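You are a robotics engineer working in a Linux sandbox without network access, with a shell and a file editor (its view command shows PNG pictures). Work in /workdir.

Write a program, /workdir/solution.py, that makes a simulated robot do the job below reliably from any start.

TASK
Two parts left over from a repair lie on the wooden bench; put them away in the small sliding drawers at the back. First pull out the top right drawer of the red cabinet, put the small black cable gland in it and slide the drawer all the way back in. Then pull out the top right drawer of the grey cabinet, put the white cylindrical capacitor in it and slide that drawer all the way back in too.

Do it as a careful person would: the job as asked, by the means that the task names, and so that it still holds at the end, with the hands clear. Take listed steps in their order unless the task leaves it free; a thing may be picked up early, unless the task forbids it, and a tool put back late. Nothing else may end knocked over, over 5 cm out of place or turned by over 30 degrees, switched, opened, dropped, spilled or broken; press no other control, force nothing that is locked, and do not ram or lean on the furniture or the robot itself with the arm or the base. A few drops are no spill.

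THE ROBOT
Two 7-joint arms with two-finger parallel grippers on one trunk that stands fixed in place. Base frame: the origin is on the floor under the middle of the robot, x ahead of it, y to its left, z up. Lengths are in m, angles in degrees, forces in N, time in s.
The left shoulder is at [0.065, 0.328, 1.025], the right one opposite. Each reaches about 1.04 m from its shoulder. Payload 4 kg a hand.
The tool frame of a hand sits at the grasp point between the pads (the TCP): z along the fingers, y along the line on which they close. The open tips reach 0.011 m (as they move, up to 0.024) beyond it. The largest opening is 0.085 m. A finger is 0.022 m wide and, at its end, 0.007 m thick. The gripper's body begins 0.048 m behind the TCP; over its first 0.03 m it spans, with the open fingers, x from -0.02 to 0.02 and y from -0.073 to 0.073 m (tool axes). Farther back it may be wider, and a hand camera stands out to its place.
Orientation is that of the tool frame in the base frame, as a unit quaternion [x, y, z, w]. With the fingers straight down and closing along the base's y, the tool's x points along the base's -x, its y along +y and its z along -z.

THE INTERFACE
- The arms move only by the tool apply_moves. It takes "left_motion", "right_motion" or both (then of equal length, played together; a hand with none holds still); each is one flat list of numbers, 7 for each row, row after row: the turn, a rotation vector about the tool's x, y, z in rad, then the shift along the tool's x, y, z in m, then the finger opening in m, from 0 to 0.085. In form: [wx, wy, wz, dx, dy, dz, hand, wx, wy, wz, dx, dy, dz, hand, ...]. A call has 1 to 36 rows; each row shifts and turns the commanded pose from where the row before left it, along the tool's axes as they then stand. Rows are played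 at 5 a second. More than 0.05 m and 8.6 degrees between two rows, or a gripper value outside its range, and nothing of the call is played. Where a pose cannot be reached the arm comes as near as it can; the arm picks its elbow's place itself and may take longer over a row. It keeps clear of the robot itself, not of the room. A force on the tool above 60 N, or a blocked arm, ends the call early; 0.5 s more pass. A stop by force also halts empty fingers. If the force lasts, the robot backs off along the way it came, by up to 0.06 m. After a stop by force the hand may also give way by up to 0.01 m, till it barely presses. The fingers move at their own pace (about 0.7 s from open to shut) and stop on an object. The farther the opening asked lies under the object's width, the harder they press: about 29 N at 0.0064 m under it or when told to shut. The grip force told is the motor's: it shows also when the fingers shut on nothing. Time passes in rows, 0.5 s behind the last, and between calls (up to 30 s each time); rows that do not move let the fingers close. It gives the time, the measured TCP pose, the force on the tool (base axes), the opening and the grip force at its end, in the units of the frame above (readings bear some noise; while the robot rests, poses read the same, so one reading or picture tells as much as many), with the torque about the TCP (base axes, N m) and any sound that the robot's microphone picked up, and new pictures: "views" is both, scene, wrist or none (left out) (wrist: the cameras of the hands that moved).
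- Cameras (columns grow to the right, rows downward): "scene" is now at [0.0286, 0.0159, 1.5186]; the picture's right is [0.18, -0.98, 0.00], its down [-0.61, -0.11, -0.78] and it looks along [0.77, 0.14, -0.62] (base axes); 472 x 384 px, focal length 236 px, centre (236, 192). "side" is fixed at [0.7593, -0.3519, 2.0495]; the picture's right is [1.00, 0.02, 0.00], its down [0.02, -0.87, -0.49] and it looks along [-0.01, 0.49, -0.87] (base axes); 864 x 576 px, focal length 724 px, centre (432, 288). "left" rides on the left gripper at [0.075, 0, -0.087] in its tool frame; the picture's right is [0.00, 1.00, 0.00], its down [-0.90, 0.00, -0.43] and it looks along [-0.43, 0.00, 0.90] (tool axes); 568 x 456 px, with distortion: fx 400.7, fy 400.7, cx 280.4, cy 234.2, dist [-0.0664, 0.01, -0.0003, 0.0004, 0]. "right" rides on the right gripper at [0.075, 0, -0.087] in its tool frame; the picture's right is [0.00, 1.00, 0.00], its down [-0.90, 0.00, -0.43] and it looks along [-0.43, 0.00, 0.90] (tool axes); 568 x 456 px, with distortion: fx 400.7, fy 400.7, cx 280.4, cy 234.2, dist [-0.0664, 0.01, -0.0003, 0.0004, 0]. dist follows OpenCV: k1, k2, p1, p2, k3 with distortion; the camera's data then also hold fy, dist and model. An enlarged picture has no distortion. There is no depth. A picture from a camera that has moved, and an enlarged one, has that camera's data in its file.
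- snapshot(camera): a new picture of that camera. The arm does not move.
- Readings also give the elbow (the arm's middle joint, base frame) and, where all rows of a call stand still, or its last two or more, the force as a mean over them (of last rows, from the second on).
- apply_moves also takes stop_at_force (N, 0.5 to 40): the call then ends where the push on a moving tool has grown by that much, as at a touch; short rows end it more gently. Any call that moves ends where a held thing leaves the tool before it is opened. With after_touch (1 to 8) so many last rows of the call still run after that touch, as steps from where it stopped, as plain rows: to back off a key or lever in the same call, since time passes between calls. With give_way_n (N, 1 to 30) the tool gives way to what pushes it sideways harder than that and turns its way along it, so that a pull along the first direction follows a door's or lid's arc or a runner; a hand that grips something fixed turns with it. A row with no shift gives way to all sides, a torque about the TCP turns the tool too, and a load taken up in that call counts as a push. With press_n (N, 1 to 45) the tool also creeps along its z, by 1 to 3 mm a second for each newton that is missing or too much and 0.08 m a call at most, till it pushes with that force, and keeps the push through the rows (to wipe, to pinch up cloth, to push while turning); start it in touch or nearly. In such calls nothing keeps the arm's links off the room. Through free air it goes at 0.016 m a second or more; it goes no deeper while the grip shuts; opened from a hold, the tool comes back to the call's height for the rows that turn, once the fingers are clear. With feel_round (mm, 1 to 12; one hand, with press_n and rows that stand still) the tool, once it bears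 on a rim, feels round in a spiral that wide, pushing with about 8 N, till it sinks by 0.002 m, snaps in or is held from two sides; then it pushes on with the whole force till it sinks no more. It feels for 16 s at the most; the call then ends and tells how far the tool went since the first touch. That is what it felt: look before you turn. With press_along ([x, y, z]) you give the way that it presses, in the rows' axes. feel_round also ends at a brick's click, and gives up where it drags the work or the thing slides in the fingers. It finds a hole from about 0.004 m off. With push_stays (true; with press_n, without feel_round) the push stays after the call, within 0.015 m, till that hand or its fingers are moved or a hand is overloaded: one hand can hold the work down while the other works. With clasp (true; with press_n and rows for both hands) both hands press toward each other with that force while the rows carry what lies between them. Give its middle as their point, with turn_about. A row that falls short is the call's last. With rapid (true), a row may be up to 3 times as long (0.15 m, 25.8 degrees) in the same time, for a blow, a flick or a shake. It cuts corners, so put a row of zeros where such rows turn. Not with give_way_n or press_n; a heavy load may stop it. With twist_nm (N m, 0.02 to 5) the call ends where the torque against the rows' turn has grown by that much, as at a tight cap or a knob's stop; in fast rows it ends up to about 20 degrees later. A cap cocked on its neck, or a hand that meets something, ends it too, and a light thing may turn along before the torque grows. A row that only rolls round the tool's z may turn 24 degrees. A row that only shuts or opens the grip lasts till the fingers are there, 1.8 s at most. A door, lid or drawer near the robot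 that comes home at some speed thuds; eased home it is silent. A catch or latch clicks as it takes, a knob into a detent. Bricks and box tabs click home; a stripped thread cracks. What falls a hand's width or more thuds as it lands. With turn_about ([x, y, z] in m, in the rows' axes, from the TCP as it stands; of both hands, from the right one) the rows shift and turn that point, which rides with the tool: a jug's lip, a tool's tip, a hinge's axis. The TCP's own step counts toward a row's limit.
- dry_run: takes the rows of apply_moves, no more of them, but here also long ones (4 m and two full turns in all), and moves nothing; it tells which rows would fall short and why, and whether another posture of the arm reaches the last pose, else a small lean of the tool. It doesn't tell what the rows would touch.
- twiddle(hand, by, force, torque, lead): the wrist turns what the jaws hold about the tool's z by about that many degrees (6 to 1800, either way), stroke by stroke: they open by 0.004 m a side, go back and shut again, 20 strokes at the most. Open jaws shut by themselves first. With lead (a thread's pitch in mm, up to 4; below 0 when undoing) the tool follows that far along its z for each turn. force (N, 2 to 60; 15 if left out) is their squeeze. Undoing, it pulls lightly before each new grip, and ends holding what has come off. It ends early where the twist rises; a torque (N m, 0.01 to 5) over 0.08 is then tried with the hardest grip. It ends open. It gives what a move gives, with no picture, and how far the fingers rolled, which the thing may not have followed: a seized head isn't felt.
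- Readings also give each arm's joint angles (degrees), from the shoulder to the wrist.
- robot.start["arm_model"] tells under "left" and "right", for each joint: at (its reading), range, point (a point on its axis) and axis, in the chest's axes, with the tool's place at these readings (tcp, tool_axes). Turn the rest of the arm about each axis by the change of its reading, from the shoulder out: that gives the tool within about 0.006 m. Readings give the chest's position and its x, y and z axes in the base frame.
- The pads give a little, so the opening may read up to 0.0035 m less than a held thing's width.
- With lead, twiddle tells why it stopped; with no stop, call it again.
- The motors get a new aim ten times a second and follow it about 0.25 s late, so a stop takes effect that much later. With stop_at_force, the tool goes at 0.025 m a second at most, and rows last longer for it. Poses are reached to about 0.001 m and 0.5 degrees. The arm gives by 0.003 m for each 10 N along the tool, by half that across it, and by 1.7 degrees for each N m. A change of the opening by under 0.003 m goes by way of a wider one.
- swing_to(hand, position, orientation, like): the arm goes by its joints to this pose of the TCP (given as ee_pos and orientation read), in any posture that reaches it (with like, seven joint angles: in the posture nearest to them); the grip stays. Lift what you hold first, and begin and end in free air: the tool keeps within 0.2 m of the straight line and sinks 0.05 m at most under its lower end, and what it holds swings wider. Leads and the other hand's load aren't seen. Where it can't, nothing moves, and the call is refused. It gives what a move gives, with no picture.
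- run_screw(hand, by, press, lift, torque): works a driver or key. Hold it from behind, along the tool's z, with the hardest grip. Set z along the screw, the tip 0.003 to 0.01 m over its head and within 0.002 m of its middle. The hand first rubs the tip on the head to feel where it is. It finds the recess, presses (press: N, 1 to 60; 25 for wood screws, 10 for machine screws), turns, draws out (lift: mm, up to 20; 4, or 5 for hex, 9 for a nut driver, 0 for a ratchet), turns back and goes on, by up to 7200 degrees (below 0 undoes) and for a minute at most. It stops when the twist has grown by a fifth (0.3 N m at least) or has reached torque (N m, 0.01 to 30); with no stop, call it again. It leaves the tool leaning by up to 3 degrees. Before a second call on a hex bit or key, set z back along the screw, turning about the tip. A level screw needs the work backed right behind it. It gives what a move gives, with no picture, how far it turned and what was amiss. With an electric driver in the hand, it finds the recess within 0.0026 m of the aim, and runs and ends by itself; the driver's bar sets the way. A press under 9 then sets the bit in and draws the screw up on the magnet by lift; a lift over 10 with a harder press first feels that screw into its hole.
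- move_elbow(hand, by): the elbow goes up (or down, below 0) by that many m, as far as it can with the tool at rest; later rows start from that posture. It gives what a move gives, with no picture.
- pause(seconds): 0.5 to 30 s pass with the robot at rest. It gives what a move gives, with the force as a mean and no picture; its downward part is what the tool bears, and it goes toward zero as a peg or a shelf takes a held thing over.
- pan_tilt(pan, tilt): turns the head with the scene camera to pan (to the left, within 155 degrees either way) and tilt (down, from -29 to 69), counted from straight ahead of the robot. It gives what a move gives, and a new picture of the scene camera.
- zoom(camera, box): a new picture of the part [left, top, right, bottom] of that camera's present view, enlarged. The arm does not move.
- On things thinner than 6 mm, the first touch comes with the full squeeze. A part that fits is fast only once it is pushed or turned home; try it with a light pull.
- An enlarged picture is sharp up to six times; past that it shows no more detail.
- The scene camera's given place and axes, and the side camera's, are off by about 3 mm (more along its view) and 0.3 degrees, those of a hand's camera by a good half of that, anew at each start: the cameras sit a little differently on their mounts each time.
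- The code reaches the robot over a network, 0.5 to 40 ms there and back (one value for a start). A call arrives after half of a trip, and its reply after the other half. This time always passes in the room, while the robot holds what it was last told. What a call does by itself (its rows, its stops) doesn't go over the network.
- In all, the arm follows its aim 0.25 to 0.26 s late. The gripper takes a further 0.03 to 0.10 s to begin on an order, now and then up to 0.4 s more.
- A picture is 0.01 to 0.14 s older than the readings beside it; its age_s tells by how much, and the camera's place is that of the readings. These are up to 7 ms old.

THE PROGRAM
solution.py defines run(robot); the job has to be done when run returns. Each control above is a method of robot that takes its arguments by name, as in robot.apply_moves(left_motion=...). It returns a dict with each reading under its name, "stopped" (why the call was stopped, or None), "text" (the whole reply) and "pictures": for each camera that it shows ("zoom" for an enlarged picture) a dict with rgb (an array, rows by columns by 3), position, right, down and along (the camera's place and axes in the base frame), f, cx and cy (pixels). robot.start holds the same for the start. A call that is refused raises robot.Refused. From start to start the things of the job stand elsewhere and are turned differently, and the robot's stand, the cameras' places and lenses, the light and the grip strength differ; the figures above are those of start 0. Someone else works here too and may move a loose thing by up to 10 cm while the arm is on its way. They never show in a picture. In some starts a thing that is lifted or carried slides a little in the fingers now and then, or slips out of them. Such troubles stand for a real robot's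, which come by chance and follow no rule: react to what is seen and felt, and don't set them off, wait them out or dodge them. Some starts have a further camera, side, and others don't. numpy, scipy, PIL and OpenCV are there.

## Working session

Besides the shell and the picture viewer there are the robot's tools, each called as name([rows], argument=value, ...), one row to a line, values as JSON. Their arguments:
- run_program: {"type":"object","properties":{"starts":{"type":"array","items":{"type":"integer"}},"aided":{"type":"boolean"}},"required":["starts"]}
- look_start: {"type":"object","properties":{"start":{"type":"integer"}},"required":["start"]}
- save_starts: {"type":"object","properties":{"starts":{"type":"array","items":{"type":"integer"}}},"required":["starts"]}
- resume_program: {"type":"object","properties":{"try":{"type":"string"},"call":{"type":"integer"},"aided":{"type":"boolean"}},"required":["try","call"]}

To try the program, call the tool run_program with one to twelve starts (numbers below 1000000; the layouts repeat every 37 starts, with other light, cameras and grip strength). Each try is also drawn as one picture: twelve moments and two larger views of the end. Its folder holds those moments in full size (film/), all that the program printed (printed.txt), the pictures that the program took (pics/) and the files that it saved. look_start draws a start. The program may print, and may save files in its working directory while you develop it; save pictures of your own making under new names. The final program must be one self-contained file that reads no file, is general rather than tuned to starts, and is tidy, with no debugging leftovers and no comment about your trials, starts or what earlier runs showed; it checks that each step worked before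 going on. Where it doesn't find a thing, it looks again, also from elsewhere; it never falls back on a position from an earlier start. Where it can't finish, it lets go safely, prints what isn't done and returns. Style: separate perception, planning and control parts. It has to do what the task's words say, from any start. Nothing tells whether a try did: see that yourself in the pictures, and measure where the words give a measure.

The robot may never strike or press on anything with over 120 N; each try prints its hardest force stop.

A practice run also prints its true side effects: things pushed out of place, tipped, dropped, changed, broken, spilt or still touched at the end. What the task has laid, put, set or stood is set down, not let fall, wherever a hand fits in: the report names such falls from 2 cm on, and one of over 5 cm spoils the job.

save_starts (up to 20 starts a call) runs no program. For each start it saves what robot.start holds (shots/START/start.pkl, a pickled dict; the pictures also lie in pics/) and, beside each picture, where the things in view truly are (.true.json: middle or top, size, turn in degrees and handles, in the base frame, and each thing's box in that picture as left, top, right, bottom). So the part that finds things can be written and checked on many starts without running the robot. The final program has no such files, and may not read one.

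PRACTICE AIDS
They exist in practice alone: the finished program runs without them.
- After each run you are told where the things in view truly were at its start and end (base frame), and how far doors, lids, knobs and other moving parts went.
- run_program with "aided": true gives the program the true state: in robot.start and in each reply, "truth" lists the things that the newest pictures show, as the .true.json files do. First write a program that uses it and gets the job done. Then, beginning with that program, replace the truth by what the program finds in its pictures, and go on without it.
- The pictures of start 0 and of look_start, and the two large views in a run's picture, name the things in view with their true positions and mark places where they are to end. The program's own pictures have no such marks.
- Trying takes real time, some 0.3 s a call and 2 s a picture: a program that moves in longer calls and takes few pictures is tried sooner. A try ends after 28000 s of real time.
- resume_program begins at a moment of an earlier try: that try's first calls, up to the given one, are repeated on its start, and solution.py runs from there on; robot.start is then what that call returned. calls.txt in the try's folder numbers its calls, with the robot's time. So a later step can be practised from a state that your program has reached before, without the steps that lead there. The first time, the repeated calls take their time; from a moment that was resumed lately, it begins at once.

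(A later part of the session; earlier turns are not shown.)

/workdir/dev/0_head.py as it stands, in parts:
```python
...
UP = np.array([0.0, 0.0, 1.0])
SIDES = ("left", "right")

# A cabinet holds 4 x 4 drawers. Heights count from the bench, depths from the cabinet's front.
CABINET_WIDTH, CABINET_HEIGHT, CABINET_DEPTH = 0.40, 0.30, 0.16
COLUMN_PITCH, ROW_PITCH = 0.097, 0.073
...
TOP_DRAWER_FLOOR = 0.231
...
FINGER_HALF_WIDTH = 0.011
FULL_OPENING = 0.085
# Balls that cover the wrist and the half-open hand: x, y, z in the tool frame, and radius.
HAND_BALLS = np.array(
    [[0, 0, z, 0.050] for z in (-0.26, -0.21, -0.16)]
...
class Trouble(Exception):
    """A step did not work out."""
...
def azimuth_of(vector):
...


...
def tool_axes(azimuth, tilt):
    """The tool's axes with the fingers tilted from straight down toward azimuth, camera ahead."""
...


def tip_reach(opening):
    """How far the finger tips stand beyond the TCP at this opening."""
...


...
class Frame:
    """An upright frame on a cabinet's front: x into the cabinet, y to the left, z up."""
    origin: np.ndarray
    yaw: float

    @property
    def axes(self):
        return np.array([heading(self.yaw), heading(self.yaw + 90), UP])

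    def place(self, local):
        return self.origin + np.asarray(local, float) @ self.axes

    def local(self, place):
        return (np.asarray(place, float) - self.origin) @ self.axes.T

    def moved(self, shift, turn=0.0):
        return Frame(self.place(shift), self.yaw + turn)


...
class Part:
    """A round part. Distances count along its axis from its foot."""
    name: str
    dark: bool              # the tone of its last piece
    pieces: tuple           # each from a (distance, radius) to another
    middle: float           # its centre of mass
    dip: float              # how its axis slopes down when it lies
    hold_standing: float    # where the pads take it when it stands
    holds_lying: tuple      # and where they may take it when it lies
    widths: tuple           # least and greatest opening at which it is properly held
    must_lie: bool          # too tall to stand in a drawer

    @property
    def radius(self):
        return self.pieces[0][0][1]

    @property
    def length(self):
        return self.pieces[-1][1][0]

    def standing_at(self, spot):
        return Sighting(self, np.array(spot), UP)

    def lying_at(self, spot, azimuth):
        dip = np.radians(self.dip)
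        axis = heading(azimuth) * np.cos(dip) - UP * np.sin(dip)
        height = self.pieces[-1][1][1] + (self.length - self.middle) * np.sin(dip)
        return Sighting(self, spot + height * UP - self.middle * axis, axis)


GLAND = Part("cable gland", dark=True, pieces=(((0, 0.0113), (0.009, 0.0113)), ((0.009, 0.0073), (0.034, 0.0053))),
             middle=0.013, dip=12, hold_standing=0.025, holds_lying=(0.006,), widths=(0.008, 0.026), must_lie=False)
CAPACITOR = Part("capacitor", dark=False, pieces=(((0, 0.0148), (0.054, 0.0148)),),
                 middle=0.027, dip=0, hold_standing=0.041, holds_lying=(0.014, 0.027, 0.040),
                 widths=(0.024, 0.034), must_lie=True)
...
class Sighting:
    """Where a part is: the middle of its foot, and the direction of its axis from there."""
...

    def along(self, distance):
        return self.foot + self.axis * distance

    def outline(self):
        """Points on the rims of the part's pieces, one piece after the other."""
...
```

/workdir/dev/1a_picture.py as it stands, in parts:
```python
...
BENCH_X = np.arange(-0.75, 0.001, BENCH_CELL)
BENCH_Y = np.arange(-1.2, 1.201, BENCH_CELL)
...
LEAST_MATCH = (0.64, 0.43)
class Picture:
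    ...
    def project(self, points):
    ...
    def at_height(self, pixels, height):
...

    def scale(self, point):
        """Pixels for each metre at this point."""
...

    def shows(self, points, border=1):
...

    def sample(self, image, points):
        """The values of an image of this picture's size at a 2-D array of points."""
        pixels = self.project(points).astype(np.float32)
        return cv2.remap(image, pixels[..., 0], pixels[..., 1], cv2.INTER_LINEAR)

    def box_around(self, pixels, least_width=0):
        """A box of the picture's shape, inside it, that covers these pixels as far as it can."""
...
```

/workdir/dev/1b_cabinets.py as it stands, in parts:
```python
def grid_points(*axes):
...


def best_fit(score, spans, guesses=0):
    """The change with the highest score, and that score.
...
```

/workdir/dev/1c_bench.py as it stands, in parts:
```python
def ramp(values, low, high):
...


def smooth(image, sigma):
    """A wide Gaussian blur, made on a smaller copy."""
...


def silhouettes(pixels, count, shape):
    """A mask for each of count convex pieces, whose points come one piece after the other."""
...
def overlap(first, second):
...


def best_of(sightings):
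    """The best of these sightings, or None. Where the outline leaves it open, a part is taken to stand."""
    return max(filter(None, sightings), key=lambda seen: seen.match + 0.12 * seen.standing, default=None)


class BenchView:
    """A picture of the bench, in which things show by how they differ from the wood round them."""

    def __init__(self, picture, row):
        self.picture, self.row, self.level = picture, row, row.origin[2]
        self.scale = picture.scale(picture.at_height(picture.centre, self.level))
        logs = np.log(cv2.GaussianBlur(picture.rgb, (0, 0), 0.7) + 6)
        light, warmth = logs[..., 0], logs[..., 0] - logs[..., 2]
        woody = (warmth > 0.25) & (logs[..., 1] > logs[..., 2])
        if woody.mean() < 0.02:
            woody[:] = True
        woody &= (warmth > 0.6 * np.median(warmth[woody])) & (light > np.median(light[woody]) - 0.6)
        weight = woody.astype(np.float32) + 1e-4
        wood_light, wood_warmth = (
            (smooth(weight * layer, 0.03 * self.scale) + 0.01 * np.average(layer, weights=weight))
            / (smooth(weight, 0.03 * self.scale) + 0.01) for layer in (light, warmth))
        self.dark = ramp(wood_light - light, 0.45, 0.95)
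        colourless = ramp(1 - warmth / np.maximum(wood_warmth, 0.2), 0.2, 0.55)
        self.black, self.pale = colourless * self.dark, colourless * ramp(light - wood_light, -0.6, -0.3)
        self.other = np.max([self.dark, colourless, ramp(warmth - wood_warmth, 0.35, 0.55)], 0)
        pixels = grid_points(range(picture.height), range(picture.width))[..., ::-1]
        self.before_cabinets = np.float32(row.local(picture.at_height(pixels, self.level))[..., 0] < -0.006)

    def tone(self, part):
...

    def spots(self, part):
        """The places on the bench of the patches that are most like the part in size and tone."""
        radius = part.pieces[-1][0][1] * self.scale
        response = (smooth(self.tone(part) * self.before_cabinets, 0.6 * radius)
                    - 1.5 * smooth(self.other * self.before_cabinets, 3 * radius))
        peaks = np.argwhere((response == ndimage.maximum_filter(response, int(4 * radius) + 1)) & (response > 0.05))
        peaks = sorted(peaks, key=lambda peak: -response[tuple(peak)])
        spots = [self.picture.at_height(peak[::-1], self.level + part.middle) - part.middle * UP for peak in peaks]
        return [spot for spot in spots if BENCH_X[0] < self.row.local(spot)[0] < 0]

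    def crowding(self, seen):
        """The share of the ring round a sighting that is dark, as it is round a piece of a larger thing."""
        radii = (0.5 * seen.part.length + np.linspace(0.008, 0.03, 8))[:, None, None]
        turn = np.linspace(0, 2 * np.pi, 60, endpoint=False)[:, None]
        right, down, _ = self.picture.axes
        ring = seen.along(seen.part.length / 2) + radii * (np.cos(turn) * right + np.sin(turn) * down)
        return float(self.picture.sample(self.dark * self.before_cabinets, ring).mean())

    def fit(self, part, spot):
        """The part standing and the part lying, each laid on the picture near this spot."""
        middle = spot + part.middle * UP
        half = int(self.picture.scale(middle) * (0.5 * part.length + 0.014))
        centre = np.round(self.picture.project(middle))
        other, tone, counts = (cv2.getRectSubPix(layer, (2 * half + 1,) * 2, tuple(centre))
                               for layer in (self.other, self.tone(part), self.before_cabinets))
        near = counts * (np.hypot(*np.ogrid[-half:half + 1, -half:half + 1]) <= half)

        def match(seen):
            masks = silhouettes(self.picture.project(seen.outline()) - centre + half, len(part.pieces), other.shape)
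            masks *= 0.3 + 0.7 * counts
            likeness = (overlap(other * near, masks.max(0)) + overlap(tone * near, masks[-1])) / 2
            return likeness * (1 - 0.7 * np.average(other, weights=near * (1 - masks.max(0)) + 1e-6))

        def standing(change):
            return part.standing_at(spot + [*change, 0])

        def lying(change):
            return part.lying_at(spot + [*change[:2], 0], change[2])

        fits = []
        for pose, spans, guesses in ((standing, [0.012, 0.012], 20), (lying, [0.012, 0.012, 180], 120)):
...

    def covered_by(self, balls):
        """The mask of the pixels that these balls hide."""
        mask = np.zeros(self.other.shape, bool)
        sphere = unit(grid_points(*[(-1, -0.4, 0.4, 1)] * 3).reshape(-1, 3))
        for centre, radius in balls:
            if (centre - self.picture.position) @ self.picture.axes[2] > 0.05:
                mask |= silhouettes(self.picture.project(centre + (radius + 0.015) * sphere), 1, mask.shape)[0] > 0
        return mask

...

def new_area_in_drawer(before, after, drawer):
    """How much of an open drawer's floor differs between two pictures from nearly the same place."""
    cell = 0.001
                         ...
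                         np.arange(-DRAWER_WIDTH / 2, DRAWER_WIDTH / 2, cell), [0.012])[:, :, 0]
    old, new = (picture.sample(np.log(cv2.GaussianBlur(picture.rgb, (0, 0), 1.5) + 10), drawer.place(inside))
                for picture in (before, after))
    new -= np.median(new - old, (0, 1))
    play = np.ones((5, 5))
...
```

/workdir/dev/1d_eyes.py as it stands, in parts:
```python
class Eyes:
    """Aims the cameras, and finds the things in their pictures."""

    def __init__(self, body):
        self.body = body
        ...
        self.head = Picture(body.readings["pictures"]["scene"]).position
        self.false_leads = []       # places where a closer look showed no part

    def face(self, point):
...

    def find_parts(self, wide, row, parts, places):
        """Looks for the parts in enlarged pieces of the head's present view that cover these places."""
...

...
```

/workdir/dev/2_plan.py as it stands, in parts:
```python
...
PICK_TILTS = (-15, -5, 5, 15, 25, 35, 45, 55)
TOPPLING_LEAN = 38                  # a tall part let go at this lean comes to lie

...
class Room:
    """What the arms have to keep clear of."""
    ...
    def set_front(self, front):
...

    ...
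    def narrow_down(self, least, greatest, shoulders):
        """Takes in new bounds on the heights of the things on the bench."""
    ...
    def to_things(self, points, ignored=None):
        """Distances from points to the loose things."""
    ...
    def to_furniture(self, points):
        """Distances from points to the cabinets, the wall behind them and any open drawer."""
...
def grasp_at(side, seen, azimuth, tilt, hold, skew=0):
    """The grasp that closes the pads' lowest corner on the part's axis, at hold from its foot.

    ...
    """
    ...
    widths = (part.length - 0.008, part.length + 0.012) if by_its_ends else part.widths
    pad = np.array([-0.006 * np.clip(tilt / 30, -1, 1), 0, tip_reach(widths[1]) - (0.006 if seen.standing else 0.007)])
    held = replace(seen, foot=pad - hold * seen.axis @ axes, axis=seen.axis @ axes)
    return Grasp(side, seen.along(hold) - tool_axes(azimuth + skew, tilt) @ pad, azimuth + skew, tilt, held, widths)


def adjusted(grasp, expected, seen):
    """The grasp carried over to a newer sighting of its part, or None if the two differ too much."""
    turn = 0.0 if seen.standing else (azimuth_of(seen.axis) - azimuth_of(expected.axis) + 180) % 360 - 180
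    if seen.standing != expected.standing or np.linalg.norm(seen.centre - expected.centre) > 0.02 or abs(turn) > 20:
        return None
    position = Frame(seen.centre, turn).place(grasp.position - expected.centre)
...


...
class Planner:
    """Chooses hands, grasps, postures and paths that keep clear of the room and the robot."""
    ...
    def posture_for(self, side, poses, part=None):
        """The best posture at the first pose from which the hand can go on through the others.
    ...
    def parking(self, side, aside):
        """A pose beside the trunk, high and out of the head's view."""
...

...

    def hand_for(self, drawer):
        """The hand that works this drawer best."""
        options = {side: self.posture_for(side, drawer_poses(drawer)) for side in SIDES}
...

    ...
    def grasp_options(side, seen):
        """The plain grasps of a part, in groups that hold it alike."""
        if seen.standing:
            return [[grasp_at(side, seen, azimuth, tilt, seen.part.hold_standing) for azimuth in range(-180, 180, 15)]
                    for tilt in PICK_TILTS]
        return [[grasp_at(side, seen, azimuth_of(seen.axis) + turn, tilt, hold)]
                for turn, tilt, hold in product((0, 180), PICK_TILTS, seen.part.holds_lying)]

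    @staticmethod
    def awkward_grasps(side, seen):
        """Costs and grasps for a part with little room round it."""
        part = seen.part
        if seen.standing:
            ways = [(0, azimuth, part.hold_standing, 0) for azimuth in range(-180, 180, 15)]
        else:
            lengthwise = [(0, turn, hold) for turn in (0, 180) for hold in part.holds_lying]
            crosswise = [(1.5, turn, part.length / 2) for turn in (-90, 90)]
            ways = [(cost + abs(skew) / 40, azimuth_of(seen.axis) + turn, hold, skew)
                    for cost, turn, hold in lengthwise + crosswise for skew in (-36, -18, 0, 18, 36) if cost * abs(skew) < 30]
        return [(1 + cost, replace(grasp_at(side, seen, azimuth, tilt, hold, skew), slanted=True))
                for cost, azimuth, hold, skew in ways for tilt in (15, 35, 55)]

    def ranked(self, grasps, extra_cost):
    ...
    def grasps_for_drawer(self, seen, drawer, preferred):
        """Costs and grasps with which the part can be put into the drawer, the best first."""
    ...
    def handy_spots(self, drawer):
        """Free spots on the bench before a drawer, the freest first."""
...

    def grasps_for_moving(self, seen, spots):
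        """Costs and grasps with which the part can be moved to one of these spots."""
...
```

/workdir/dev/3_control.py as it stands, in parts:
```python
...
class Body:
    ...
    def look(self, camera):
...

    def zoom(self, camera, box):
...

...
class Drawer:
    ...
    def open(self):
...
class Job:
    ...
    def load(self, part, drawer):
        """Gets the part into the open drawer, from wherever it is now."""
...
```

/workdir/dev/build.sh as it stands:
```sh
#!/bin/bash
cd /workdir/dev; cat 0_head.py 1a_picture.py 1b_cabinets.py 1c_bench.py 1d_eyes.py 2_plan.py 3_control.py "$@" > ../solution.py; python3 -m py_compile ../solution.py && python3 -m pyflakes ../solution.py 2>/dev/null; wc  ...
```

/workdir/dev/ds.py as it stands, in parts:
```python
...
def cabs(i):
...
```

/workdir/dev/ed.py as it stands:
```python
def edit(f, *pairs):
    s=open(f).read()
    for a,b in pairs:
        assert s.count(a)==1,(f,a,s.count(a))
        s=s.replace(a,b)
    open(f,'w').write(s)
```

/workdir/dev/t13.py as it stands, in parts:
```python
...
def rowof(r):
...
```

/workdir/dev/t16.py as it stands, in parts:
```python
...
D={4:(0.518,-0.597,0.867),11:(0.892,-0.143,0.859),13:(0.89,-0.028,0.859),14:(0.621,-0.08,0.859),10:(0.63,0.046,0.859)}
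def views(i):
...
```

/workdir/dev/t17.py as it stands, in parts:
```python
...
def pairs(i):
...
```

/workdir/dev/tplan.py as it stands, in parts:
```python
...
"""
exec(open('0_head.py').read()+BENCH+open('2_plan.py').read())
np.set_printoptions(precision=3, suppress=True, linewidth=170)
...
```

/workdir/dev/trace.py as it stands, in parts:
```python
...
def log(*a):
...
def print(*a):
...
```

View /tmp/s.png

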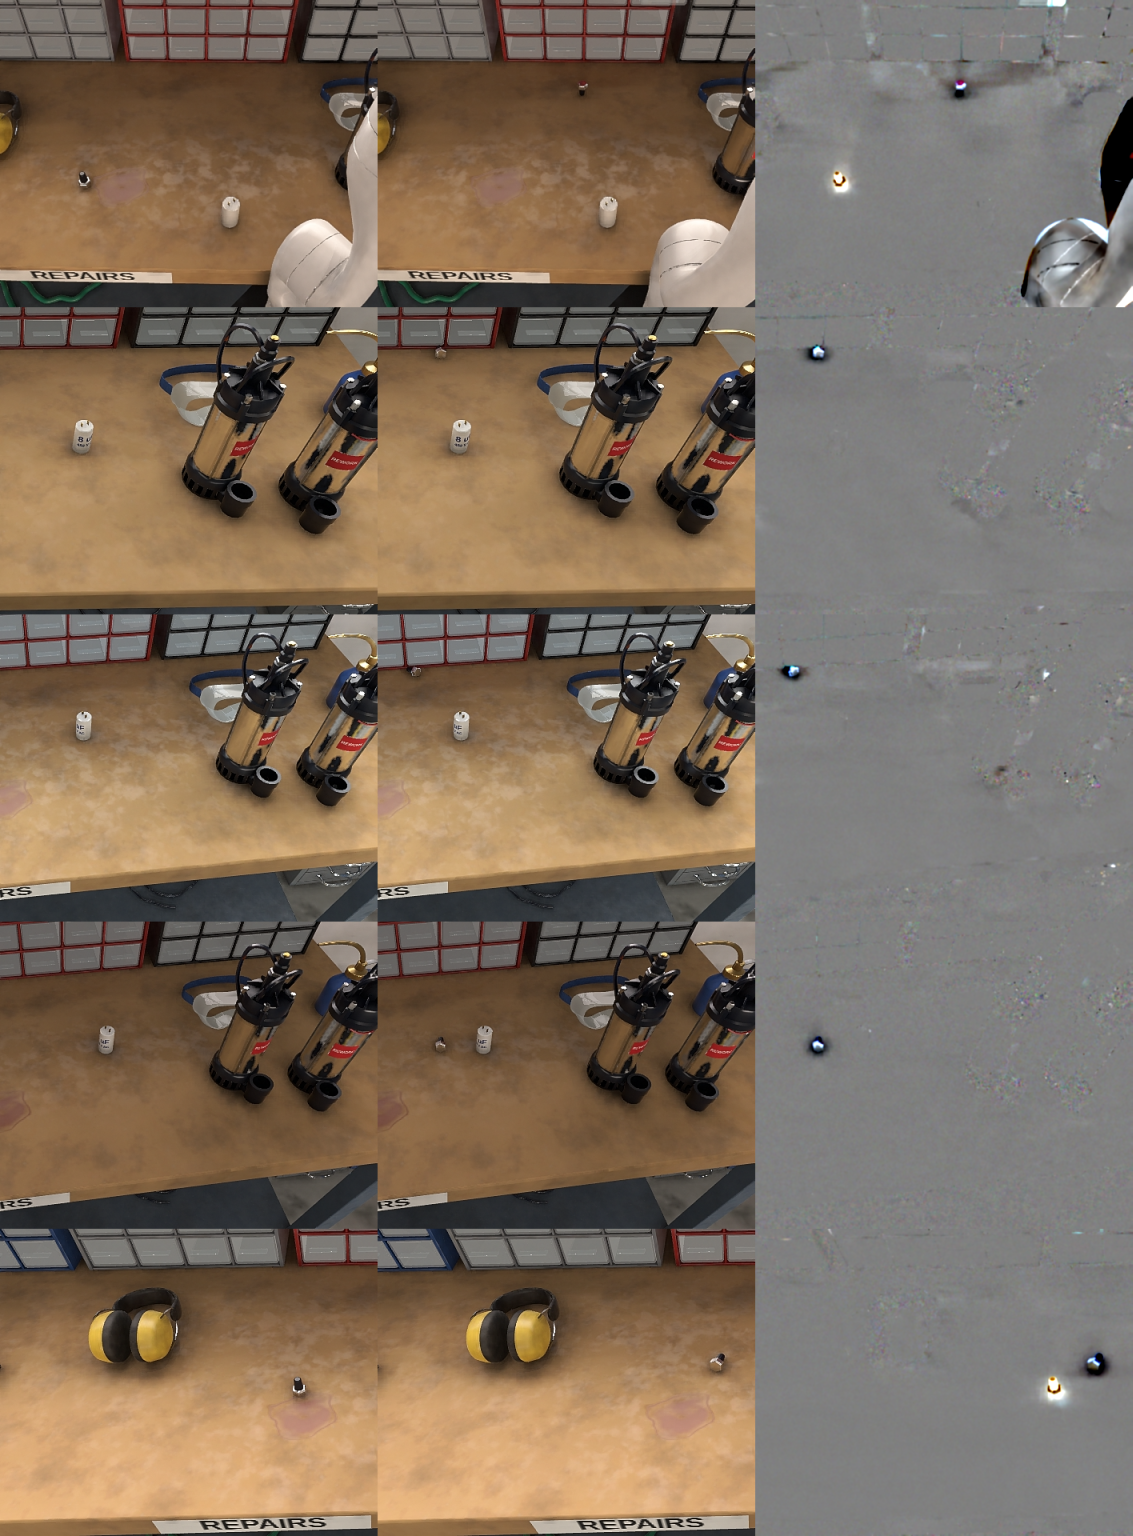

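```bash
cd /workdir/dev; mkdir -p old; cp [0-3]*.py old/; cat > e4.py <<'E'
from ed import edit
edit('0_head.py',
('''    def standing_at(self, spot):
        return Sighting(self, np.array(spot), UP)
''','''    @property
    def alike_at_both_ends(self):
        return len(self.pieces) == 1

    def standing_at(self, spot):
        return Sighting(self, np.array(spot), UP)

    def upside_down_at(self, spot):
        return Sighting(self, spot + self.length * UP, -UP)
'''),
('''    @property
    def standing(self):
        return self.axis[2] > 0.7

''','''    @property
    def stance(self):
        return round(self.axis[2])

'''),
('''SIDES = ("left", "right")
''','''SIDES = ("left", "right")
STANDING, LYING, UPSIDE_DOWN = 1, 0, -1
'''),
('''    hold_standing: float    # where the pads take it when it stands
''','''    hold_standing: float    # how high the pads take it when it stands
'''))
s=open('1c_bench.py').read()
a=s.index('def best_of('); b=s.index('class BenchView')
s=s[:a]+s[b:]
a=s.index('    def spots(self, part)'); b=s.index('    def covered_by')
s=s[:a]+'''    def spots(self, part):
        """The places on the bench of the patches that are new, or most like the part in size and tone."""
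        radius = part.pieces[-1][0][1] * self.scale
        spots = []
        for patches, others, count in ((self.tone(part), self.other, 3), (self.new, self.new, 2)):
            response = (smooth(patches * self.before_cabinets, 0.6 * radius)
                        - 1.5 * smooth(others * self.before_cabinets, 3 * radius))
            peaks = (response == ndimage.maximum_filter(response, int(4 * radius) + 1)) & (response > 0.05)
            pixels = np.argwhere(peaks)[np.argsort(-response[peaks]), ::-1]
            places = [self.picture.at_height(pixel, self.level + part.middle) - part.middle * UP for pixel in pixels]
            spots += [place for place in places if BENCH_X[0] < self.row.local(place)[0] < 0][:count]
        return spots

    def ring_mean(self, layer, seen, inner, outer):
        """The mean of a layer on a ring round a sighting."""
        radii = np.linspace(inner, outer, 8)[:, None, None]
        turn = np.linspace(0, 2 * np.pi, 60, endpoint=False)[:, None]
        right, down, _ = self.picture.axes
        ring = seen.along(seen.part.length / 2) + radii * (np.cos(turn) * right + np.sin(turn) * down)
        return float(self.picture.sample(layer, ring).mean())

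    def credit(self, seen):
        """What speaks for a sighting beside its outline: it is new there, and no piece of a larger thing."""
        half = seen.part.length / 2
        new_within = self.ring_mean(self.new, seen, 0.2 * half, half)
        new_around, dark_around = (self.ring_mean(layer, seen, half + 0.008, half + 0.03)
                                   for layer in (self.new, self.dark * self.before_cabinets))
        return max(new_within - 2 * new_around, 0) - dark_around

    def matcher(self, part, spot):
        """A function that tells how well the outline of a sighting near this spot matches the picture."""
        middle = spot + part.middle * UP
        half = int(self.picture.scale(middle) * (0.5 * part.length + 0.014))
        centre = np.round(self.picture.project(middle))
        other, tone, counts = (cv2.getRectSubPix(layer, (2 * half + 1,) * 2, tuple(centre))
                               for layer in (self.other, self.tone(part), self.before_cabinets))
        near = counts * (np.hypot(*np.ogrid[-half:half + 1, -half:half + 1]) <= half)

        def match(seen):
            masks = silhouettes(self.picture.project(seen.outline()) - centre + half, len(part.pieces), other.shape)
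            if seen.axis @ (self.picture.position - seen.foot) < 0:
                masks[1:] *= 1 - masks[0]
            masks *= 0.3 + 0.7 * counts
            likeness = (overlap(other * near, masks.max(0)) + overlap(tone * near, masks[-1])) / 2
            return likeness * (1 - 0.7 * np.average(other, weights=near * (1 - masks.max(0)) + 1e-6))
        return match

'''+s[b:]
s=s.replace('''    """A picture of the bench, in which things show by how they differ from the wood round them."""

    def __init__(self, picture, row):
''','''    """A picture of the bench, in which things show by how they differ from the wood round them.

    Given an earlier picture from the same place, a thing that has come since also shows by its shade.
    """

    def __init__(self, picture, row, earlier=None):
''')
s=s.replace('''        pixels = grid_points(range(picture.height), range(picture.width))[..., ::-1]
        self.before_cabinets = np.float32(row.local(picture.at_height(pixels, self.level))[..., 0] < -0.006)
''','''        places = picture.at_height(grid_points(range(picture.height), range(picture.width))[..., ::-1], self.level)
        self.before_cabinets = np.float32(row.local(places)[..., 0] < -0.006)
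        self.new = np.zeros_like(light)
        if earlier:
            shade = (earlier.sample(earlier.logs(1.5), places) - picture.logs(1.5)).max(-1)
            self.new = ramp(shade - np.median(shade), 0.08, 0.25)
''')
s=s.replace("logs = np.log(cv2.GaussianBlur(picture.rgb, (0, 0), 0.7) + 6)","logs = picture.logs(0.7)")
s=s.replace('''    old, new = (picture.sample(np.log(cv2.GaussianBlur(picture.rgb, (0, 0), 1.5) + 10), drawer.place(inside))
                for picture in (before, after))
''','''    old, new = (picture.sample(picture.logs(1.5), drawer.place(inside)) for picture in (before, after))
''')
a=s.index('def new_area_in_drawer')
s=s[:a]+'''def fit_part(views, part, spot):
    """The part in each way that it can rest, laid on all these views at once near this spot."""
    matchers = [view.matcher(part, spot) for view in views]
    ways = [(part.standing_at, [0.012, 0.012], 20), (part.lying_at, [0.012, 0.012, 180], 120)]
    if not part.alike_at_both_ends:
        ways.append((part.upside_down_at, [0.012, 0.012], 20))
    for resting_at, spans, guesses in ways:
        def placed(change):
            return resting_at(spot + [*change[:2], 0], *change[2:])

        change, match = best_fit(lambda change: np.mean([match(placed(change)) for match in matchers]),
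                                 np.array(spans), guesses)
        seen = placed(change)
        if all(view.picture.shows(seen.outline()).all() for view in views):
            yield replace(seen, match=match + np.mean([view.credit(seen) for view in views]))


def find_part(views, part, expected=None):
    """The sightings of the part that suit all these views. Where it is expected, a poorer match will do."""
    trials = [(spot, LEAST_MATCH[part.dark]) for spot in views[0].spots(part)]
    if expected:
        trials.append((np.append(expected.centre[:2], views[0].level), 0.7 * LEAST_MATCH[part.dark]))
    return [seen for spot, least in trials for seen in fit_part(views, part, spot) if seen.match > least]


def best_first(sightings, likely_stance):
    return sorted(sightings, key=lambda seen: -seen.match - 0.12 * (seen.stance == likely_stance))


'''+s[a:]
open('1c_bench.py','w').write(s)
edit('1a_picture.py',('''    def sample(self, image, points):''','''    def logs(self, blur):
        """The logarithms of the colours, in which a change of light is a plain offset."""
        return np.log(cv2.GaussianBlur(self.rgb, (0, 0), blur) + 6)

    def sample(self, image, points):'''))
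E
python3 e4.py
cat > t18.py <<'E'
from t17 import *
def one(a):
    i,k=a; r,P=pairs(i); a,b=P[k]; v=BenchView(b,rowof(r),a); c=np.array(D[i])
    return [(i,b.name[-12:-9],round(1000*np.hypot(*(s.centre-c)[:2])),s.stance,round(s.match,2),round(v.credit(s),2),rowof(r).local(s.centre)[:2].round(2).tolist()) for s in best_first(find_part([v],GLAND),1)[:3]]
J=[(i,k) for i in D for k in range(min(12,len(pairs(i)[1])))]
for o in Pool(2).map(one,J):
    if o: print(o[0][:2],*[x[2:] for x in o])
E
time python3 t18.py
```

```text
(4, '088') (15, -1, np.float64(0.6), 0.31, [-0.13, 0.0]) (28, 0, np.float64(0.56), 0.29, [-0.11, 0.0])
(4, '090') (1112, 0, np.float64(0.43), -0.08, [-0.04, 1.11])
(4, '102') (11, 1, np.float64(0.57), 0.37, [-0.13, -0.0]) (14, -1, np.float64(0.62), 0.32, [-0.13, 0.0]) (28, 0, np.float64(0.56), 0.28, [-0.11, 0.0])
(4, '104') (1112, 0, np.float64(0.44), -0.08, [-0.04, 1.11])
(4, '111') (14, -1, np.float64(0.63), 0.35, [-0.13, 0.0]) (29, 0, np.float64(0.57), 0.3, [-0.11, 0.0])
(4, '112') (373, 1, np.float64(0.55), 0.32, [-0.39, -0.27]) (374, 0, np.float64(0.57), 0.33, [-0.38, -0.28]) (373, -1, np.float64(0.45), 0.32, [-0.39, -0.27])
(11, '087') (14, -1, np.float64(0.51), 0.38, [-0.04, -0.08])
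(11, '099') (12, -1, np.float64(0.49), 0.35, [-0.04, -0.08])
(13, '083') (14, 0, np.float64(0.96), 0.55, [-0.04, 0.08]) (2, 0, np.float64(0.92), 0.4, [-0.03, 0.08]) (8, 1, np.float64(0.6), 0.23, [-0.02, 0.08])
(13, '084') (597, 0, np.float64(0.52), -0.03, [-0.02, 0.68]) (809, 0, np.float64(0.46), -0.06, [-0.02, 0.89])
(13, '087') (961, 0, np.float64(0.55), -0.03, [-0.02, 1.04]) (597, 0, np.float64(0.53), -0.03, [-0.02, 0.68])
(13, '088') (2, 0, np.float64(0.94), 0.38, [-0.03, 0.08]) (8, 1, np.float64(0.63), 0.26, [-0.02, 0.08]) (599, 0, np.float64(0.45), -0.04, [-0.02, 0.68])
(13, '098') (14, 0, np.float64(0.96), 0.56, [-0.04, 0.08]) (2, 0, np.float64(0.92), 0.41, [-0.03, 0.08]) (8, 1, np.float64(0.61), 0.24, [-0.02, 0.08])
(13, '099') (597, 0, np.float64(0.52), -0.03, [-0.02, 0.68]) (856, 0, np.float64(0.47), -0.06, [-0.02, 0.93]) (809, 0, np.float64(0.46), -0.06, [-0.02, 0.89])
(13, '101') (961, 0, np.float64(0.56), -0.03, [-0.02, 1.04]) (597, 0, np.float64(0.53), -0.03, [-0.02, 0.68])
(13, '103') (3, 0, np.float64(0.95), 0.39, [-0.03, 0.08]) (8, 1, np.float64(0.62), 0.24, [-0.02, 0.08]) (12, -1, np.float64(0.46), 0.15, [-0.02, 0.09])
(13, '113') (14, 0, np.float64(0.95), 0.55, [-0.04, 0.08]) (4, 0, np.float64(0.95), 0.42, [-0.03, 0.08]) (8, 1, np.float64(0.61), 0.23, [-0.02, 0.08])
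(13, '114') (597, 0, np.float64(0.52), -0.03, [-0.02, 0.68]) (855, 0, np.float64(0.47), -0.06, [-0.02, 0.93]) (809, 0, np.float64(0.46), -0.06, [-0.02, 0.89])
(14, '082') (18, -1, np.float64(0.67), 0.47, [-0.26, 0.03]) (17, -1, np.float64(0.65), 0.46, [-0.26, 0.03]) (6, 0, np.float64(0.64), 0.33, [-0.25, 0.03])
(14, '083') (679, 0, np.float64(0.54), -0.02, [-0.02, 0.67])
(14, '084') (535, 0, np.float64(0.43), -0.08, [-0.32, -0.5])
(14, '086') (678, 0, np.float64(0.54), -0.02, [-0.02, 0.67])
(14, '087') (898, 0, np.float64(0.48), -0.01, [-0.49, 0.9])
(14, '088') (678, 0, np.float64(0.52), -0.02, [-0.02, 0.67])
(14, '101') (19, -1, np.float64(0.67), 0.47, [-0.26, 0.03]) (6, 0, np.float64(0.65), 0.37, [-0.25, 0.03]) (16, -1, np.float64(0.64), 0.45, [-0.26, 0.03])
(14, '102') (679, 0, np.float64(0.54), -0.02, [-0.02, 0.67])
(14, '104') (679, 0, np.float64(0.54), -0.02, [-0.02, 0.67])
(14, '106') (899, 0, np.float64(0.48), -0.02, [-0.49, 0.9])
(14, '107') (678, 0, np.float64(0.52), -0.02, [-0.02, 0.67])
(10, '100') (0, 0, np.float64(0.85), 0.41, [-0.29, 0.11]) (0, 0, np.float64(0.84), 0.4, [-0.29, 0.11]) (1, 0, np.float64(0.8), 0.38, [-0.29, 0.11])
(10, '105') (978, 0, np.float64(0.48), -0.01, [-0.02, 1.04]) (638, 0, np.float64(0.45), -0.02, [-0.01, 0.68])
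(10, '160') (0, 0, np.float64(0.86), 0.42, [-0.29, 0.11]) (1, 0, np.float64(0.83), 0.4, [-0.29, 0.11]) (638, 0, np.float64(0.43), -0.02, [-0.01, 0.68])
(10, '161') (247, 0, np.float64(0.74), 0.74, [-0.4, -0.12])
(10, '164') (1, 0, np.float64(0.44), 0.0, [-0.29, 0.11])
(10, '165') (977, 0, np.float64(0.48), -0.01, [-0.02, 1.04]) (638, 0, np.float64(0.46), -0.02, [-0.01, 0.68])
real	2m2.495s
user	3m38.201s
sys	0m5.512s
```

```bash
cd /workdir/dev; cat > e5.py <<'E'
from ed import edit
edit('1c_bench.py',
('''            shade = (earlier.sample(earlier.logs(1.5), places) - picture.logs(1.5)).max(-1)
            self.new = ramp(shade - np.median(shade), 0.08, 0.25)
''','''            old_logs, old_pale = (earlier.picture.sample(layer, places)
                                  for layer in (earlier.picture.logs(1.5), earlier.pale))
            shade = (old_logs - picture.logs(1.5)).max(-1)
            self.new = ramp(shade - np.median(shade), 0.08, 0.25) * (1 - old_pale)
'''),
("Given an earlier picture from the same place","Given an earlier view from the same place"),
("return max(new_within - 2 * new_around, 0) - dark_around","return 2 * max(new_within - 2 * new_around, 0) - dark_around"),
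('''def best_first(sightings, likely_stance):
''','''def best_first(sightings, likely_stance=None):
    """The sightings in order. Where the outline leaves the stance open, the likely one comes first."""
'''))
s=open('1d_eyes.py').read()
a=s.index('    def find_parts(')
s=s[:a]+'''    def scan_bench(self, wide, row, places):
        """Enlarged pieces of the head's present view that cover these places."""
        for box in list(self.first_scan) or boxes_over(wide, places):
            view = BenchView(self.body.zoom("scene", list(box)), row, self.first_scan.get(box))
            self.first_scan.setdefault(box, view)
            yield view

    def from_hand(self, side, row):
        return BenchView(self.body.look(side), row)
'''
s=s.replace('''        self.false_leads = []       # places where a closer look showed no part
''','''        self.first_scan = {}        # the first view of each piece of the bench, by its box
''')
s=s.replace('''class Eyes:
''','''def boxes_over(picture, places):
    """Few boxes, each a third as wide as the picture, that cover these places."""
    size = np.array([picture.width, picture.height]) / 3
    middles = (grid_points(*[np.linspace(0, 2, 13)] * 2).reshape(-1, 2) + 0.5) * size
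    pixels = picture.project(places[picture.shows(places, 8)])
    covers = np.all(np.abs(pixels - middles[:, None]) < size / 2 - 8, -1)
    while covers.sum(1).max() > 3:
        best = covers.sum(1).argmax()
        yield tuple(picture.box_around(middles[best], size[0]))
        covers = covers[:, ~covers[best]]


class Eyes:
''')
open('1d_eyes.py','w').write(s)

edit('2_plan.py',
('''    pad = np.array([-0.006 * np.clip(tilt / 30, -1, 1), 0, tip_reach(widths[1]) - (0.006 if seen.standing else 0.007)])
''','''    pad = np.array([-0.006 * np.clip(tilt / 30, -1, 1), 0, tip_reach(widths[1]) - 0.0065])
'''),
('''    turn = 0.0 if seen.standing else (azimuth_of(seen.axis) - azimuth_of(expected.axis) + 180) % 360 - 180
    if seen.standing != expected.standing or np.linalg.norm(seen.centre - expected.centre) > 0.02 or abs(turn) > 20:
''','''    period, turn = 180 if seen.part.alike_at_both_ends else 360, 0.0
    if seen.stance == LYING:
        turn = (azimuth_of(seen.axis) - azimuth_of(expected.axis) + period / 2) % period - period / 2
    if seen.stance != expected.stance or np.linalg.norm(seen.centre - expected.centre) > 0.02 or abs(turn) > 20:
'''),
('''        if seen.standing:
            return [[grasp_at(side, seen, azimuth, tilt, seen.part.hold_standing) for azimuth in range(-180, 180, 15)]
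                    for tilt in PICK_TILTS]
        return [[grasp_at(side, seen, azimuth_of(seen.axis) + turn, tilt, hold)]
                for turn, tilt, hold in product((0, 180), PICK_TILTS, seen.part.holds_lying)]
''','''        azimuths = [azimuth_of(seen.axis) + turn for turn in range(0, 360, 180 if seen.stance == LYING else 15)]
        groups = [[azimuth] for azimuth in azimuths] if seen.stance == LYING else [azimuths]
        return [[grasp_at(side, seen, azimuth, tilt, hold) for azimuth in group]
                for group, tilt, hold in product(groups, PICK_TILTS, seen.holds)]
'''),
('''        part = seen.part
        if seen.standing:
            ways = [(0, azimuth, part.hold_standing, 0) for azimuth in range(-180, 180, 15)]
        else:
            lengthwise = [(0, turn, hold) for turn in (0, 180) for hold in part.holds_lying]
            crosswise = [(1.5, turn, part.length / 2) for turn in (-90, 90)]
            ways = [(cost + abs(skew) / 40, azimuth_of(seen.axis) + turn, hold, skew)
                    for cost, turn, hold in lengthwise + crosswise for skew in (-36, -18, 0, 18, 36) if cost * abs(skew) < 30]
        return [(1 + cost, replace(grasp_at(side, seen, azimuth, tilt, hold, skew), slanted=True))
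                for cost, azimuth, hold, skew in ways for tilt in (15, 35, 55)]
''','''        if seen.stance == LYING:
            lengthwise = product([1], (0, 180), seen.holds, (-36, -18, 0, 18, 36))
            crosswise = product([2.5], (-90, 90), [seen.part.length / 2], (-18, 0, 18))
            ways = [*lengthwise, *crosswise]
        else:
            ways = product([1], range(0, 360, 15), seen.holds, [0])
        return [(cost + abs(skew) / 40,
                 replace(grasp_at(side, seen, azimuth_of(seen.axis) + turn, tilt, hold, skew), slanted=True))
                for cost, turn, hold, skew in ways for tilt in (15, 35, 55)]
'''),
('''    def hand_for(self, drawer):
''','''    def viewpoints(self, point):
        """A hand and two poses from which its camera sees a point: one steeply and one at a slant."""
        options = []
        for side, azimuth, steep in product(SIDES, range(-180, 180, 20), (35, 45, 55)):
            frames = [tool_axes(azimuth, tilt) for tilt in (steep, 45 + steep // 2)]
            poses = [(point - axes @ IN_FULL_VIEW, axes) for axes in frames]
            sights = np.array([point + np.linspace(0.15, 1, 12)[:, None] * (axes @ (HAND_CAMERA - IN_FULL_VIEW))
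                               for axes in frames])
            option = self.posture_for(side, poses) and self.posture_for(side, poses[::-1])
            if option:
                hidden = min(self.room.to_furniture(sights).min(), self.room.to_things(sights).min()) < 0.005
                options.append((option[0] + steep / 20 + 5 * hidden, side, poses[::-1]))
        if not options:
            raise Trouble("no hand can look at that place")
        return min(options, key=lambda option: option[0])[1:]

    def hand_for(self, drawer):
'''),
('''TOPPLING_LEAN = 38 ''','''IN_FULL_VIEW = np.array([-0.037, 0, 0.147])     # a place in the tool frame, straight before the camera
TOPPLING_LEAN = 38 '''))
edit('0_head.py',
('''    def along(self, distance):
''','''    @property
    def holds(self):
        """How far from its foot the pads may take it."""
        part = self.part
        return {LYING: part.holds_lying, STANDING: [part.hold_standing],
                UPSIDE_DOWN: [part.length - part.hold_standing]}[self.stance]

    def along(self, distance):
'''),
('''FULL_OPENING = 0.085
''','''FULL_OPENING = 0.085
HAND_CAMERA = np.array([0.075, 0, -0.087])
'''))
E
python3 e5.py; cat tplan.py; ls ../data/013_start13 ../shots/13
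```

```text
import pickle, json, time, sys
BENCH="""
BENCH_CELL = 0.0125
BENCH_X = np.arange(-0.75, 0.001, BENCH_CELL)
BENCH_Y = np.arange(-1.0, 1.3, BENCH_CELL)
"""
exec(open('0_head.py').read()+BENCH+open('2_plan.py').read())
np.set_printoptions(precision=3, suppress=True, linewidth=170)
def truth(i):
    T={}
    for t in json.load(open(f'../shots/{i}/pics/000_scene.true.json'))['things']: T.setdefault(t['name'],t)
    return T
def setup(i):
    s=pickle.load(open(f'../shots/{i}/start.pkl','rb')); T=truth(i)
    D={}
    for k,n in (('red','third'),('grey','second')):
        t=T[n+' top right small parts cabinet drawer']; yaw=azimuth_of(-np.array(t['axis']))
        D[k]=Frame(np.array(t['handles'][0]),yaw).moved((0.008,0,-TAB_HEIGHT))
    room=Room(0.85); room.row=D['red'].moved((0,1.5*COLUMN_PITCH,-TOP_DRAWER_FLOOR))
    X,Y=np.meshgrid(BENCH_X,BENCH_Y,indexing='ij'); H=np.zeros(X.shape)
    for x,y in ((-.37,-.2945),(-.402,-.4375)): H[(np.abs(X-x)<.08)&(np.abs(Y-y)<.06)]=.29
    room.set_clutter(H)
    S={p:Sighting(p,np.array([*T[p.name]['centre'][:2],0.85]),UP) for p in (GLAND,CAPACITOR)}
    room.parts=dict(S)
    return s,D,room,S
if __name__=='__main__':
  for i in [0,1,3,4,6,8,15,18,20,21,22]:
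    s,D,room,S=setup(i); P=Planner(s,room)
    if i==0:
        k=P.arms['right']; print(k.shoulder,k.upper,k.fore,k.hand,k.straight)
        print(k.chain(np.array([[34.4,56,57.1,47.3,-49.5,32.9,6.2]]))[2],'meas 0.9366 -0.1554 1.1116')
        q=k.solve(np.array([.8,-.155,1.2]),tool_axes(0,60)); c=k.chain(q); print('ik err',np.abs(c[2]-[.8,-.155,1.2]).max(),np.abs(c[3]-tool_axes(0,60)).max())
    for side in SIDES:
        P.postures[side]=P.posture_for(side,[P.parking(side)])[1]
    if i==0: print('park',P.postures)
    for k,p in (('red',GLAND),('grey',CAPACITOR)):
        t=time.time(); side=P.hand_for(D[k]); c,q=P.posture_for(side,drawer_poses(D[k])); park=P.postures[side]
        n=len(P.path(side,q)); P.postures[side]=q; room.open_drawers={k:D[k]}
        o=P.grasps_for_drawer(S[p],D[k],side)
        if o:
            g=o[0][1]; r=P.best_release(g.held,P.placing_costs(g.side,D[k]))[1]
            print(i,k,side,round(c,1),q.round(),n,'|',len(o),round(o[0][0],1),g.side,g.azimuth,g.tilt,g.posture.round(),len(P.path(g.side,g.posture,p)),'rel',r.tilt,r.spot[[0,2]],round(r.fall,3),round(time.time()-t,1))
        else: print(i,k,side,'NO GRASP')
        P.postures[side]=park; room.open_drawers={}
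../data/013_start13:
balls1.pkl
balls10.pkl
balls11.pkl
balls12.pkl
balls13.pkl
balls14.pkl
balls15.pkl
balls16.pkl
balls17.pkl
balls2.pkl
balls3.pkl
balls4.pkl
balls5.pkl
balls6.pkl
balls7.pkl
balls8.pkl
balls9.pkl
calls.txt
film
film.png
map1.png
map10.png
map11.png
map12.png
map13.png
map14.png
map15.png
map16.png
map17.png
map2.png
map3.png
map4.png
map5.png
map6.png
map7.png
map8.png
map9.png
pics
printed.txt
solution.py
trace.txt

../shots/13:
pics
start.pkl
```

```bash
cd /workdir/dev; cat > e6.py <<'E'
from ed import edit
edit('2_plan.py',
('''        azimuths = [azimuth_of(seen.axis) + turn for turn in range(0, 360, 180 if seen.stance == LYING else 15)]
        groups = [[azimuth] for azimuth in azimuths] if seen.stance == LYING else [azimuths]
''','''        groups = [range(-180, 180, 15)]
        if seen.stance == LYING:
            groups = [[azimuth_of(seen.axis) + turn] for turn in (0, 180)]
'''))
E
python3 e6.py
cat > t19.py <<'E'
# share of dropped poses that can be inspected and grasped
from ds import *
import pickle,time
from multiprocessing import Pool
exec(open('2_plan.py').read())
def setup(i):
    s=pickle.load(open(f'../shots/{i}/start.pkl','rb')); C=cabs(i)
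    D={k:c.moved((0,-1.5*COLUMN_PITCH,TOP_DRAWER_FLOOR)) for k,c in C.items()}
    room=Room(0.85); room.row=C['red']; room.set_front(C['red']); P=Planner(s,room)
    X,Y=np.meshgrid(BENCH_X,BENCH_Y,indexing='ij'); H=np.zeros(X.shape)
    for x,y in ((-.37,-.2945),(-.402,-.4375)): H[(np.abs(X-x)<.08)&(np.abs(Y-y)<.06)]=.29
    H[(np.abs(X+.17)<.09)&(np.abs(Y-.42)<.08)]=.09
    room.narrow_down(H,H,[])
    for side in SIDES: P.postures[side]=P.posture_for(side,[P.parking(side,100)])[1]
    return D,room,P
def one(k):
    rnd=np.random.default_rng(k); i=[0,4,13,17,22,8][k%6]; D,room,P=setup(i)
    part,col=((GLAND,'red'),(CAPACITOR,'grey'))[(k//6)%2]; d=D[col]
    az=rnd.uniform(0,360); x=-rnd.choice([0,0,.02,.05,.1,.2]); y=rnd.uniform(-.15,.2)
    seen=part.lying_at(room.row.place((0,y+(-.1 if part is GLAND else .1),0)),az)
    x-=room.row.local(seen.outline())[:,0].max(); seen=replace(seen,foot=seen.foot+x*room.row.axes[0])
    out=[]
    for op in (True,False):
        room.open_drawers={col:d} if op else {}; room.parts={}
        try: side,poses=P.viewpoints(seen.centre); v='%d'%np.degrees(np.arccos(-poses[1][1][2,2]))
        except Trouble: v='--'
        room.parts={part:seen}
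        a=op and P.grasps_for_drawer(seen,d,'left'); b=a or P.grasps_for_moving(seen,P.handy_spots(d))
        out.append(v+(' direct' if a else ' move' if b else ' NONE'))
        if b: break
    return i,part.name,'gap %.2f'%-room.row.local(seen.outline())[:,0].max(),d.local(seen.centre)[:2].round(2),round((az-d.yaw)%360),out
if __name__=='__main__':
    R=Pool(2).map(one,range(int(sys.argv[1])))
    for r in sorted(R,key=lambda r:(r[1],r[2])): print(*r)
E
time python3 t19.py 72
```

```text
13 cable gland gap -0.00 [-0.01  0.18] 94 ['45 NONE', '45 NONE']
17 cable gland gap -0.00 [-0.02  0.18] 31 ['35 move']
17 cable gland gap -0.00 [-0.01 -0.06] 251 ['-- NONE', '45 NONE']
22 cable gland gap -0.00 [-0.02  0.16] 307 ['45 NONE', '45 NONE']
13 cable gland gap -0.00 [-0.02  0.15] 175 ['45 NONE', '45 NONE']
17 cable gland gap -0.00 [-0.02 -0.06] 181 ['-- NONE', '45 NONE']
22 cable gland gap -0.00 [-0.01  0.23] 263 ['45 NONE', '45 NONE']
22 cable gland gap -0.00 [-0.02  0.08] 222 ['45 NONE', '45 NONE']
8 cable gland gap 0.00 [-0.02  0.08] 335 ['35 move']
8 cable gland gap 0.00 [-0.02  0.09] 349 ['35 move']
0 cable gland gap 0.02 [-0.03  0.21] 65 ['45 move']
0 cable gland gap 0.02 [-0.04  0.08] 140 ['45 move']
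0 cable gland gap 0.02 [-0.04 -0.09] 117 ['-- NONE', '54 NONE']
0 cable gland gap 0.05 [-0.07 -0.09] 229 ['54 move']
13 cable gland gap 0.05 [-0.06  0.14] 299 ['35 move']
13 cable gland gap 0.05 [-0.07 -0.08] 177 ['54 move']
8 cable gland gap 0.05 [-0.06  0.08] 63 ['35 move']
4 cable gland gap 0.05 [-0.06 -0.08] 298 ['-- move']
13 cable gland gap 0.05 [-0.07  0.17] 219 ['35 direct']
8 cable gland gap 0.05 [-0.06  0.03] 62 ['45 move']
4 cable gland gap 0.10 [-0.12 -0.05] 229 ['54 move']
4 cable gland gap 0.10 [-0.12  0.18] 356 ['35 direct']
17 cable gland gap 0.10 [-0.12  0.02] 249 ['45 move']
22 cable gland gap 0.10 [-0.12 -0.07] 204 ['54 move']
0 cable gland gap 0.10 [-0.12  0.1 ] 119 ['35 move']
8 cable gland gap 0.10 [-0.12 -0.06] 28 ['54 move']
13 cable gland gap 0.10 [-0.11  0.09] 283 ['35 move']
8 cable gland gap 0.10 [-0.12  0.01] 49 ['45 move']
4 cable gland gap 0.10 [-0.12  0.13] 180 ['35 direct']
22 cable gland gap 0.20 [-0.22  0.24] 340 ['35 direct']
0 cable gland gap 0.20 [-0.21 -0.04] 90 ['35 move']
4 cable gland gap 0.20 [-0.21 -0.03] 103 ['35 direct']
4 cable gland gap 0.20 [-0.22  0.03] 176 ['35 direct']
17 cable gland gap 0.20 [-0.22 -0.02] 339 ['35 direct']
17 cable gland gap 0.20 [-0.22 -0.04] 202 ['35 move']
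22 cable gland gap 0.20 [-0.22 -0.08] 340 ['35 direct']
13 capacitor gap -0.00 [-0.03 -0.22] 118 ['45 move']
22 capacitor gap -0.00 [-0.03 -0.05] 344 ['45 move']
0 capacitor gap -0.00 [-0.03 -0.24] 144 ['45 move']
13 capacitor gap -0.00 [-0.02 -0.29] 101 ['45 NONE', '45 NONE']
22 capacitor gap -0.00 [-0.03 -0.25] 1 ['35 direct']
22 capacitor gap -0.00 [-0.03 -0.24] 326 ['35 move']
0 capacitor gap -0.00 [-0.02 -0.31] 80 ['45 NONE', '45 NONE']
0 capacitor gap -0.00 [-0.03 -0.31] 333 ['45 move']
22 capacitor gap -0.00 [-0.03 -0.22] 137 ['35 move']
4 capacitor gap 0.02 [-0.05 -0.24] 196 ['35 direct']
17 capacitor gap 0.02 [-0.04 -0.09] 281 ['35 move']
8 capacitor gap 0.02 [-0.04 -0.29] 295 ['35 move']
4 capacitor gap 0.02 [-0.05 -0.1 ] 10 ['45 direct']
17 capacitor gap 0.02 [-0.05 -0.02] 160 ['45 move']
4 capacitor gap 0.02 [-0.04 -0.33] 280 ['35 move']
13 capacitor gap 0.02 [-0.04  0.01] 261 ['54 NONE', '35 NONE']
8 capacitor gap 0.02 [-0.05 -0.07] 136 ['35 move']
0 capacitor gap 0.05 [-0.08 -0.21] 194 ['35 direct']
22 capacitor gap 0.05 [-0.08 -0.3 ] 132 ['35 direct']
0 capacitor gap 0.05 [-0.07 -0.03] 279 ['45 move']
8 capacitor gap 0.05 [-0.08 -0.17] 312 ['35 direct']
22 capacitor gap 0.05 [-0.07 -0.25] 111 ['35 move']
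4 capacitor gap 0.05 [-0.08 -0.16] 194 ['35 direct']
13 capacitor gap 0.05 [-0.08 -0.1 ] 174 ['35 direct']
4 capacitor gap 0.10 [-0.12 -0.06] 270 ['35 direct']
8 capacitor gap 0.10 [-0.12 -0.12] 91 ['35 direct']
0 capacitor gap 0.10 [-0.12 -0.3 ] 85 ['35 move']
8 capacitor gap 0.10 [-0.13 -0.01] 167 ['45 move']
13 capacitor gap 0.10 [-0.13 -0.19] 44 ['35 move']
17 capacitor gap 0.10 [-0.13 -0.07] 206 ['35 direct']
4 capacitor gap 0.10 [-0.13 -0.26] 345 ['35 direct']
17 capacitor gap 0.10 [-0.12 -0.04] 246 ['35 direct']
8 capacitor gap 0.10 [-0.12 -0.29] 257 ['35 direct']
17 capacitor gap 0.10 [-0.13 -0.03] 209 ['45 direct']
17 capacitor gap 0.20 [-0.23 -0.12] 313 ['35 direct']
13 capacitor gap 0.20 [-0.23 -0.2 ] 58 ['35 move']
real	2m14.668s
user	3m43.114s
sys	0m1.540s
```

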